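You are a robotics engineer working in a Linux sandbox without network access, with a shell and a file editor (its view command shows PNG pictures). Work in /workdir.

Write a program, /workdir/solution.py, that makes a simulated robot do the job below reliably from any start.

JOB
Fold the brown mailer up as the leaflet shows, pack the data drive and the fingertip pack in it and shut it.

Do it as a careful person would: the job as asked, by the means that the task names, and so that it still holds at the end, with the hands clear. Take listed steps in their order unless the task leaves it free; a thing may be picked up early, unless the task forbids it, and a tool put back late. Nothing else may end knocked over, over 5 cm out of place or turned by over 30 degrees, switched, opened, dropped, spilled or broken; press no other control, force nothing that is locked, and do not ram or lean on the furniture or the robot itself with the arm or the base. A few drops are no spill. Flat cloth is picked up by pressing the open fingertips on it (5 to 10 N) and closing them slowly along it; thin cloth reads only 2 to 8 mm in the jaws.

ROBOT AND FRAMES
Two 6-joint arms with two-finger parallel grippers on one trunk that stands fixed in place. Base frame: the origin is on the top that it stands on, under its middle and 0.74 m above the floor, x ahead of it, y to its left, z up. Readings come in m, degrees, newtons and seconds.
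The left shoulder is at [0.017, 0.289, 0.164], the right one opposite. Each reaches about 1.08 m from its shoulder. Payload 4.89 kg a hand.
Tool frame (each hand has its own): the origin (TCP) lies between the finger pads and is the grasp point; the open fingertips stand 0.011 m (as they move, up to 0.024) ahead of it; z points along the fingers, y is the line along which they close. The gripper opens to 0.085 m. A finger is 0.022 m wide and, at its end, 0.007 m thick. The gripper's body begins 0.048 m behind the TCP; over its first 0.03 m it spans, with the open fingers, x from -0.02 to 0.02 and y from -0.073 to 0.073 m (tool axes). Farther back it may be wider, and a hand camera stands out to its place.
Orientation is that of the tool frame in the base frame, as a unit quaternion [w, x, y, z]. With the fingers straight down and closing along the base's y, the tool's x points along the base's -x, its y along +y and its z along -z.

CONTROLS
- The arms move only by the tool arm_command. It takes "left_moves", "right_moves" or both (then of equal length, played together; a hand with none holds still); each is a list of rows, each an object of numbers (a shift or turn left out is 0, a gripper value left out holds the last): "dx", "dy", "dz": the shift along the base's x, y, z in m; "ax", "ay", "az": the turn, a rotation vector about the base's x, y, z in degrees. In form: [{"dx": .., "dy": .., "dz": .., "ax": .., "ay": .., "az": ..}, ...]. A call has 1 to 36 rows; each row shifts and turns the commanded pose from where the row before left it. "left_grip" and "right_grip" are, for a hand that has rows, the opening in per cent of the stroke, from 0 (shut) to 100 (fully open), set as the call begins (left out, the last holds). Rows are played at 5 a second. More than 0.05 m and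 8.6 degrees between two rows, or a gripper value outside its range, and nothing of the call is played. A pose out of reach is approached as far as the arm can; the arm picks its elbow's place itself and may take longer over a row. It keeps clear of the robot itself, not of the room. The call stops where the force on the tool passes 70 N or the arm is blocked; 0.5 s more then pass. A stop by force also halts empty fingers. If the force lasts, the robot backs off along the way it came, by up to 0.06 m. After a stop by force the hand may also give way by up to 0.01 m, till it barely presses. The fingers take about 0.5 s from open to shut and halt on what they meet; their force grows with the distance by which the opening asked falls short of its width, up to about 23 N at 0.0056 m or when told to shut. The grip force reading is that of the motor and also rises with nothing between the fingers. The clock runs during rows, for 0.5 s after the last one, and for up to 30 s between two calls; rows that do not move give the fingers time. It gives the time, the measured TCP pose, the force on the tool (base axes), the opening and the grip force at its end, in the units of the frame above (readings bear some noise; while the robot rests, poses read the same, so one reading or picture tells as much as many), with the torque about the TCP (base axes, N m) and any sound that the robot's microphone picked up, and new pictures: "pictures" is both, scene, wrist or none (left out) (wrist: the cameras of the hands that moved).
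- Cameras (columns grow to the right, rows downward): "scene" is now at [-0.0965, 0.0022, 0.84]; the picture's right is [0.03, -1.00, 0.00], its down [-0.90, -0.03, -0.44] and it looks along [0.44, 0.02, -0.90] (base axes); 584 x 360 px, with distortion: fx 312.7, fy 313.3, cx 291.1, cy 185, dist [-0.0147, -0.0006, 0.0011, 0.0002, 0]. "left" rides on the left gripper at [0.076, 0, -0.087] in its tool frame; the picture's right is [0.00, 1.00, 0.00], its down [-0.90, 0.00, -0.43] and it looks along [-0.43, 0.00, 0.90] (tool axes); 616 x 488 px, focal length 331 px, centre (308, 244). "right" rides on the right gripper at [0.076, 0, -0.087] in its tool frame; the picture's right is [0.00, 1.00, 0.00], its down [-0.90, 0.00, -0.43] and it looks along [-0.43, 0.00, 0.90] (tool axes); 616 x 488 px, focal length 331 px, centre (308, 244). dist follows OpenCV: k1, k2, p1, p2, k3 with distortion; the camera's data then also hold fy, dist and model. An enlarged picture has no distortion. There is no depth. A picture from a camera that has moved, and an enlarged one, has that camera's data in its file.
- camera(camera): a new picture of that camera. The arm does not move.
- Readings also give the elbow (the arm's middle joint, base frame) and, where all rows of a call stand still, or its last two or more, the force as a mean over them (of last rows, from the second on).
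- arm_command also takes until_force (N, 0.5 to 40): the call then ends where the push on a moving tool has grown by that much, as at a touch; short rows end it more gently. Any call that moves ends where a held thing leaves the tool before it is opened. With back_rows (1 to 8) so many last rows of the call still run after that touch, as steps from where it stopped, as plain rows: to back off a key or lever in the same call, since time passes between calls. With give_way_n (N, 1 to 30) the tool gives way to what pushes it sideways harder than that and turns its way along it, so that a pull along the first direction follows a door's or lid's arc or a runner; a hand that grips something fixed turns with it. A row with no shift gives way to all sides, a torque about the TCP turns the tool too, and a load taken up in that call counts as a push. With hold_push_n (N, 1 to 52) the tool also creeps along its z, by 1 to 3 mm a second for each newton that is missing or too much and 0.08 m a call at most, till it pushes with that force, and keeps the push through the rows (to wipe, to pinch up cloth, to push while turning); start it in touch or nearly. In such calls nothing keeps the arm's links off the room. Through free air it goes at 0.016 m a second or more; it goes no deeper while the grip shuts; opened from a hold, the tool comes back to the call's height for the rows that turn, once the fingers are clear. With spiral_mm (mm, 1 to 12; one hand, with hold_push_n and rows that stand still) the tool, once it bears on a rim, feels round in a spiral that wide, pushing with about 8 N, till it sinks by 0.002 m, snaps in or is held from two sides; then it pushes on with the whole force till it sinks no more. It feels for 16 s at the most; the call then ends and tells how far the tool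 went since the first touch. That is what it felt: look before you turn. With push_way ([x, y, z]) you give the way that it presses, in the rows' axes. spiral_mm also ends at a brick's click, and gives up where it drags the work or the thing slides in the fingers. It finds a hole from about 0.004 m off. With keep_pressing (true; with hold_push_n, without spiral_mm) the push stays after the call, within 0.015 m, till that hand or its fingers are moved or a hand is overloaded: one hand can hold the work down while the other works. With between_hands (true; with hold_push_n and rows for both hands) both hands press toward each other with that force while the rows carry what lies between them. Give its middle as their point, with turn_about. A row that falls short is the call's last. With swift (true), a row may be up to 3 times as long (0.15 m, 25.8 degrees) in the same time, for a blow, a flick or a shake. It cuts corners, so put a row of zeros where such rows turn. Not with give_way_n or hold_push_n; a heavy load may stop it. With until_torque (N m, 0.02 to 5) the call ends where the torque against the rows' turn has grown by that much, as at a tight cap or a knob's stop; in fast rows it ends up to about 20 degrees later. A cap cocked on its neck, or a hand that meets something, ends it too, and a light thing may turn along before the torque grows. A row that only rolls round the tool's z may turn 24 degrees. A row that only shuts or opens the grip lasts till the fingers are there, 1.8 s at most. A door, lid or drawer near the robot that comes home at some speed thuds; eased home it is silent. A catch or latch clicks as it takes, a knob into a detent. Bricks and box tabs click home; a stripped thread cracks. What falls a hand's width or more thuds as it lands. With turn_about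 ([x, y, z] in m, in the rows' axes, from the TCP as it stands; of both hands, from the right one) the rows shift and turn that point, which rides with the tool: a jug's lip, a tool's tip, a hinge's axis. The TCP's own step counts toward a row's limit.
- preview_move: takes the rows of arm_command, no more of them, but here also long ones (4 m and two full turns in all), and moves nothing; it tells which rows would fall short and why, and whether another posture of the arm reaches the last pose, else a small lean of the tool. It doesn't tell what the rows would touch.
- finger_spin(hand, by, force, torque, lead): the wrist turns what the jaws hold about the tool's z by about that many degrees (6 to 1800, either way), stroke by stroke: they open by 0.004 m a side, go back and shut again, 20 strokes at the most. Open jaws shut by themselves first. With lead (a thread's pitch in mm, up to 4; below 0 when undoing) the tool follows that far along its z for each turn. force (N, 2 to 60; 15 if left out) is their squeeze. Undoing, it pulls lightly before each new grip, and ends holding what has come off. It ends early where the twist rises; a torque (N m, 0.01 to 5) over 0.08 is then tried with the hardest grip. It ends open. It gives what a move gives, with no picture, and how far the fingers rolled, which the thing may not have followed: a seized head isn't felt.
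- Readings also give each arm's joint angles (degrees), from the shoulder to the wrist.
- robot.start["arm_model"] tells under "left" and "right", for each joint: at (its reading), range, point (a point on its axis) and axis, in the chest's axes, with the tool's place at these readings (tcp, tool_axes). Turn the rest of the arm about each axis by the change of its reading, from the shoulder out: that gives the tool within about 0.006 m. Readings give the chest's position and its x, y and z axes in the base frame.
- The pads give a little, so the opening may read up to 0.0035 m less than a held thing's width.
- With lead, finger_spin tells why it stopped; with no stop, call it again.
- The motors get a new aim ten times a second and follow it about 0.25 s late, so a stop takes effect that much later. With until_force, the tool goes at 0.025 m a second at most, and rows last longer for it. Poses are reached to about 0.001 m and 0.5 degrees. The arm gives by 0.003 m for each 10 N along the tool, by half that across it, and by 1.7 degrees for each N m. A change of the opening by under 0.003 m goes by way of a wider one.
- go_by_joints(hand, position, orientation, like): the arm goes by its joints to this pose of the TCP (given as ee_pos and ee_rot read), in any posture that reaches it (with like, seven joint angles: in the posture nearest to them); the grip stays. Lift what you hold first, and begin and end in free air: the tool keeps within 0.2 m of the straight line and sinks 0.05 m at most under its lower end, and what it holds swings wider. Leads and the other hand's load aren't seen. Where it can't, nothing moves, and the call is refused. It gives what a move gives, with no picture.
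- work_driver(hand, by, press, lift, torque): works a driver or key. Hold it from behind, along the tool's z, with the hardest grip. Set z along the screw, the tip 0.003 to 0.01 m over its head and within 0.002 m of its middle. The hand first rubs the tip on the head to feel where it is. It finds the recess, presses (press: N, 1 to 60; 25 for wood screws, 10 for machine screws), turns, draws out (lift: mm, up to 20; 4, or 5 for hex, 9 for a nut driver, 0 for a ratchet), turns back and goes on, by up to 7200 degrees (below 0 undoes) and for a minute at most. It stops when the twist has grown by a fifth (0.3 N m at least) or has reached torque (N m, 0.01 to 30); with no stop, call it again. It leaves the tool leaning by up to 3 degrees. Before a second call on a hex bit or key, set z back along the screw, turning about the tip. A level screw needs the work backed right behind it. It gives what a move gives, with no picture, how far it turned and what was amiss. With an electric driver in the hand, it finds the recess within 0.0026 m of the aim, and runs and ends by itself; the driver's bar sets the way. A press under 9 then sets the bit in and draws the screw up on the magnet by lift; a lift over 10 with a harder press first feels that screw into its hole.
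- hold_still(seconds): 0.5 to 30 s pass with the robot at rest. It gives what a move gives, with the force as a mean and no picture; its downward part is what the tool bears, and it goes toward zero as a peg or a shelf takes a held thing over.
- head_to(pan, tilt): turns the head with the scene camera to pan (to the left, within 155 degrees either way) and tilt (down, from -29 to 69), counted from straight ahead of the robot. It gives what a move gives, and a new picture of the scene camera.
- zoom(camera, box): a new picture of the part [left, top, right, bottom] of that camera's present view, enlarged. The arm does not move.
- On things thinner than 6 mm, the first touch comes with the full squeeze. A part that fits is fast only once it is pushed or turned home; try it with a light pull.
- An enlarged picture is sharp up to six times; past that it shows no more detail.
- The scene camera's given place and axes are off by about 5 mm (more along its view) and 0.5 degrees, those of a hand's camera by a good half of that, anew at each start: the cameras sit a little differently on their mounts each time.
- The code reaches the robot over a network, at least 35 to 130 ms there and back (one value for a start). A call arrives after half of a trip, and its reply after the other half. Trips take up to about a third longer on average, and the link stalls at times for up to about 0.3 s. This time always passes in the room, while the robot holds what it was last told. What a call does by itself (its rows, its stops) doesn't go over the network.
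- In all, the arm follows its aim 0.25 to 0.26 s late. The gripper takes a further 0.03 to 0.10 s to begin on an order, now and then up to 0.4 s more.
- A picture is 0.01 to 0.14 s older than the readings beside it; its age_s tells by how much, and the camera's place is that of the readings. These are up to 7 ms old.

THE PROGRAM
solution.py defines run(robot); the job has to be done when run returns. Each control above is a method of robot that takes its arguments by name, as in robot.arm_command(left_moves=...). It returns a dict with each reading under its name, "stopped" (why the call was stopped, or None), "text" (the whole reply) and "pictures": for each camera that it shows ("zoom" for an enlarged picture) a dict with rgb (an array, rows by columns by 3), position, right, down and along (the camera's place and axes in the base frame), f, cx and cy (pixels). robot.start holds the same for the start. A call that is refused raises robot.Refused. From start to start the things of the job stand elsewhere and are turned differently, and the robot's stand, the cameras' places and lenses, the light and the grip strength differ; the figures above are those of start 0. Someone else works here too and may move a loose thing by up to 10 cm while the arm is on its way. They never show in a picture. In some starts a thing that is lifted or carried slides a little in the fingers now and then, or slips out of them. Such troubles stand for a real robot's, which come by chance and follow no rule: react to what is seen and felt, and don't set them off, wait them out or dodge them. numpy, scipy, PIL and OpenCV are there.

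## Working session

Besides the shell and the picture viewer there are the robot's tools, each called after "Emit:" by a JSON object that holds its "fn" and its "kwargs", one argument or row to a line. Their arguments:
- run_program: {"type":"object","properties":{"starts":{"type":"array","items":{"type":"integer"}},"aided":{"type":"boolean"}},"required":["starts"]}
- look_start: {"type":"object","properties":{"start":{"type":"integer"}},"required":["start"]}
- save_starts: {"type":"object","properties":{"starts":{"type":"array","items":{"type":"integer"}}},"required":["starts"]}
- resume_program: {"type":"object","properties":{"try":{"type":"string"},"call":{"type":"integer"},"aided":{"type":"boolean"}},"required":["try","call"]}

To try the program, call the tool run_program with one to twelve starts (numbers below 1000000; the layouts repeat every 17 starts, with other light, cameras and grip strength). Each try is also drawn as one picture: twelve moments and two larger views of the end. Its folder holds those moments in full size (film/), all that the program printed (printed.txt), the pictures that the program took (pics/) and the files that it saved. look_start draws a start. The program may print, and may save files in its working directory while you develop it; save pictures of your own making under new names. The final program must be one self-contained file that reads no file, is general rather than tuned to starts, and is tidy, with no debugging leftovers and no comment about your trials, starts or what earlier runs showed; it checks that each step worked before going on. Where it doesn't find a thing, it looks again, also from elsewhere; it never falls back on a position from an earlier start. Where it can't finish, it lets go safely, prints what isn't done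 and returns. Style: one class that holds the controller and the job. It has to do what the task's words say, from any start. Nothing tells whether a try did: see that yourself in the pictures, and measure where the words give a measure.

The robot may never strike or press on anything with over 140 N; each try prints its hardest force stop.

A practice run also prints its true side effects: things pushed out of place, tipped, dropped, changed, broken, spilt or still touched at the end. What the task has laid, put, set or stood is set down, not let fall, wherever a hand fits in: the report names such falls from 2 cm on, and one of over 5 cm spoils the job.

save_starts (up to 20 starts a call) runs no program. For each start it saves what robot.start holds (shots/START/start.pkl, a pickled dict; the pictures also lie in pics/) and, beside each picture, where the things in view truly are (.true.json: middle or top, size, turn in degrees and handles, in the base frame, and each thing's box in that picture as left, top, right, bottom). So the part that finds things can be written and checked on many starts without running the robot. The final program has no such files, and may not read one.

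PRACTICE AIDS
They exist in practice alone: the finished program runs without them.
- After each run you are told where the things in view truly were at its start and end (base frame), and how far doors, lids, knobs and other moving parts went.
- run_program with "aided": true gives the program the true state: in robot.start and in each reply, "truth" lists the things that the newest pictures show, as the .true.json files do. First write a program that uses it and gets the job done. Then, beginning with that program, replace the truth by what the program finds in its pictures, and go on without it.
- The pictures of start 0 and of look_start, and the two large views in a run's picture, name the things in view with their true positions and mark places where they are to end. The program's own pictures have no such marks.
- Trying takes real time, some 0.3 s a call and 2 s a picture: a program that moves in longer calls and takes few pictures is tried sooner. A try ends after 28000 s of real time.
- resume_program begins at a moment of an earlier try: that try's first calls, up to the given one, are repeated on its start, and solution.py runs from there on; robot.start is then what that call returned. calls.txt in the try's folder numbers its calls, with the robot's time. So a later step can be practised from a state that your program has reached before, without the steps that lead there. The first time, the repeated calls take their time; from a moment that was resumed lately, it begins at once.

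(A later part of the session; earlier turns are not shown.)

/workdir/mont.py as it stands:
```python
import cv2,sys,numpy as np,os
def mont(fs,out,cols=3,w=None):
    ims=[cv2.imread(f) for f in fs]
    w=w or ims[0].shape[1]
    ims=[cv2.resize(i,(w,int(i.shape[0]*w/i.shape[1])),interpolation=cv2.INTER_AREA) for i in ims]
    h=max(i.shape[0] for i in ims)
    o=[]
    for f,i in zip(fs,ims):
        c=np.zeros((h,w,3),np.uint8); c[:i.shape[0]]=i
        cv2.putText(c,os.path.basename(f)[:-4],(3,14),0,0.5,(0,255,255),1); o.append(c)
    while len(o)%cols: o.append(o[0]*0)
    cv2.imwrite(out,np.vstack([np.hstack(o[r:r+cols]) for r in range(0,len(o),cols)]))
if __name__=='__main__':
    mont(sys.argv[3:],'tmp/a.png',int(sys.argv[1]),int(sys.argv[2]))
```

View /workdir/runs/059_start1045/film.png

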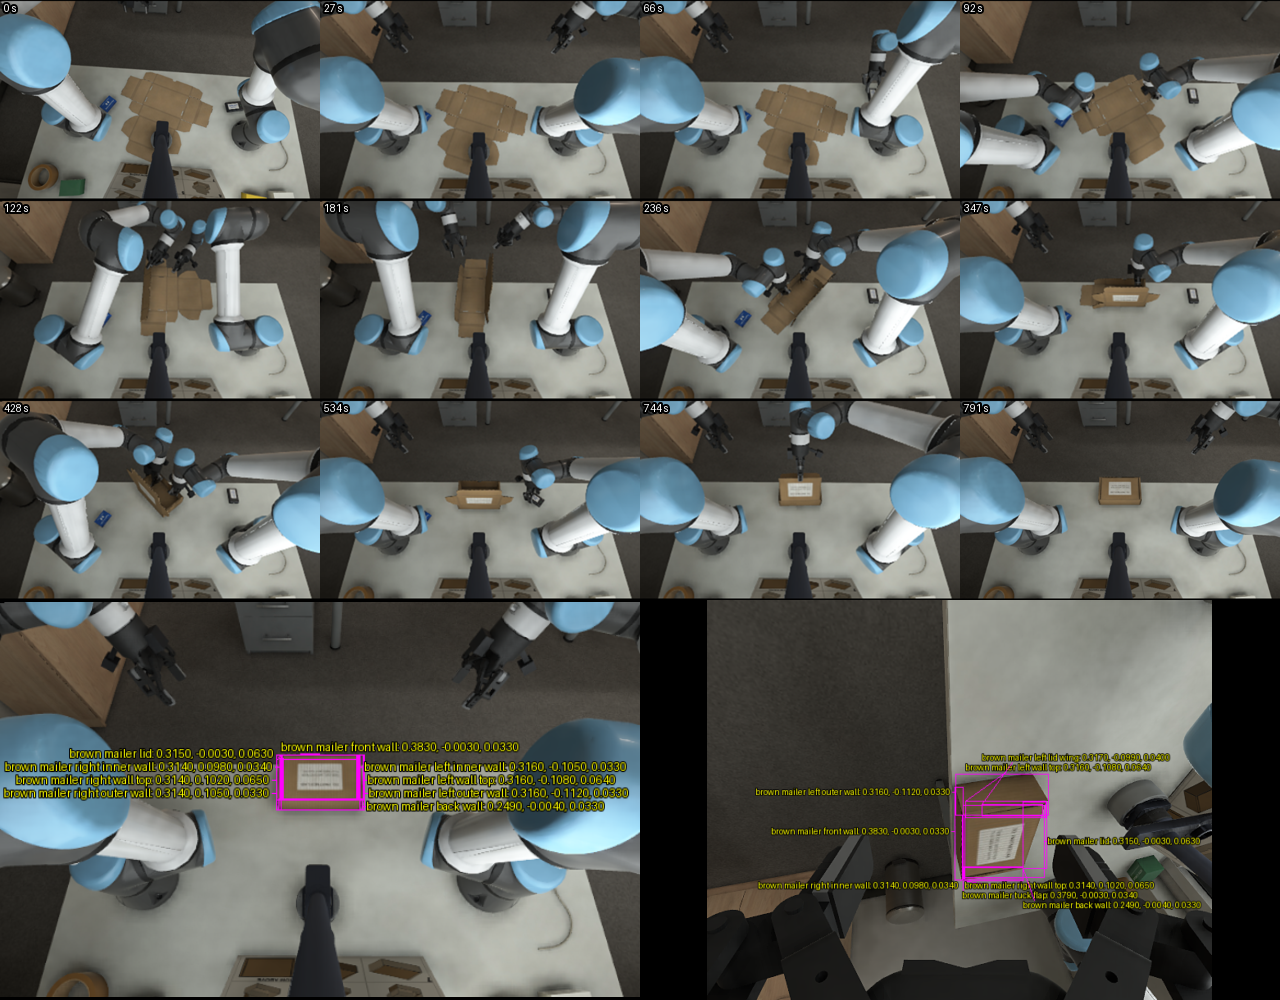

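```bash
cd /workdir/runs; cd ..; python mont.py 3 500 runs/058_start1026/pics/250_zoom.png runs/058_start1028/pics/308_zoom.png runs/059_start1042/pics/249_zoom.png runs/059_start1045/pics/281_zoom.png runs/059_start1035/pics/222_zoom.png runs/059_start1035/pics/250_zoom.png
```

```text
(no output)
```

View /workdir/tmp/a.png

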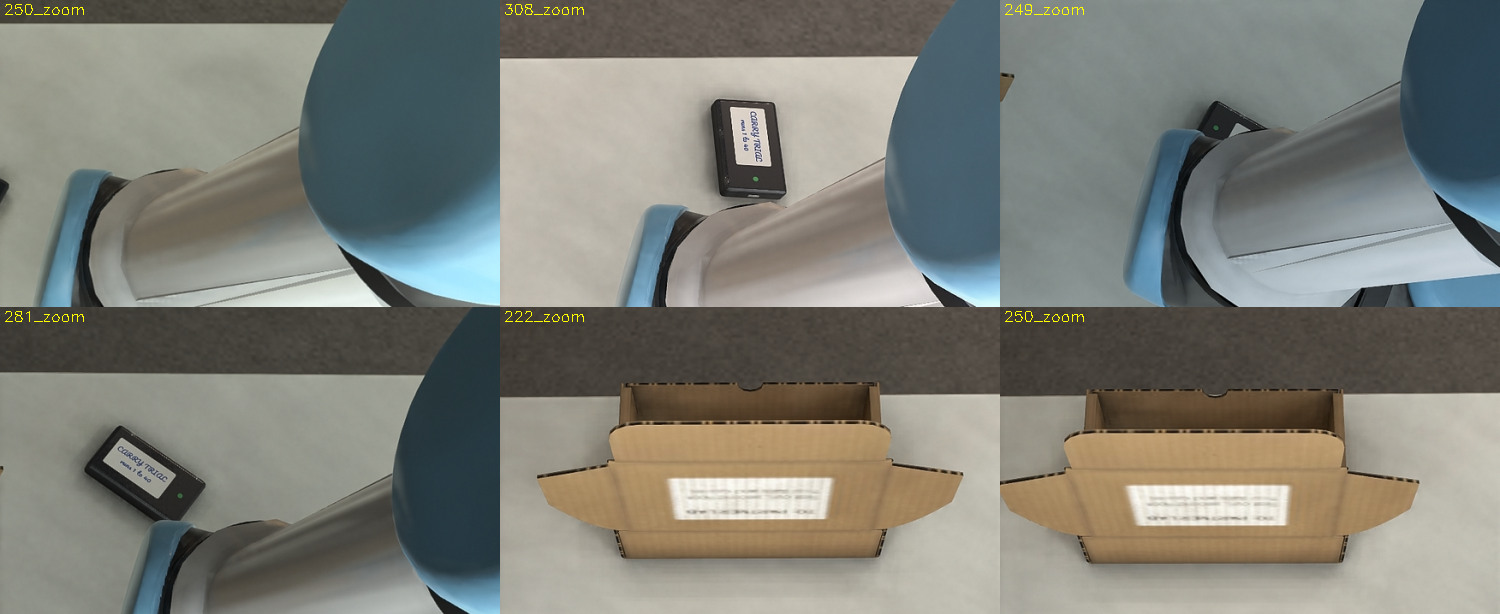

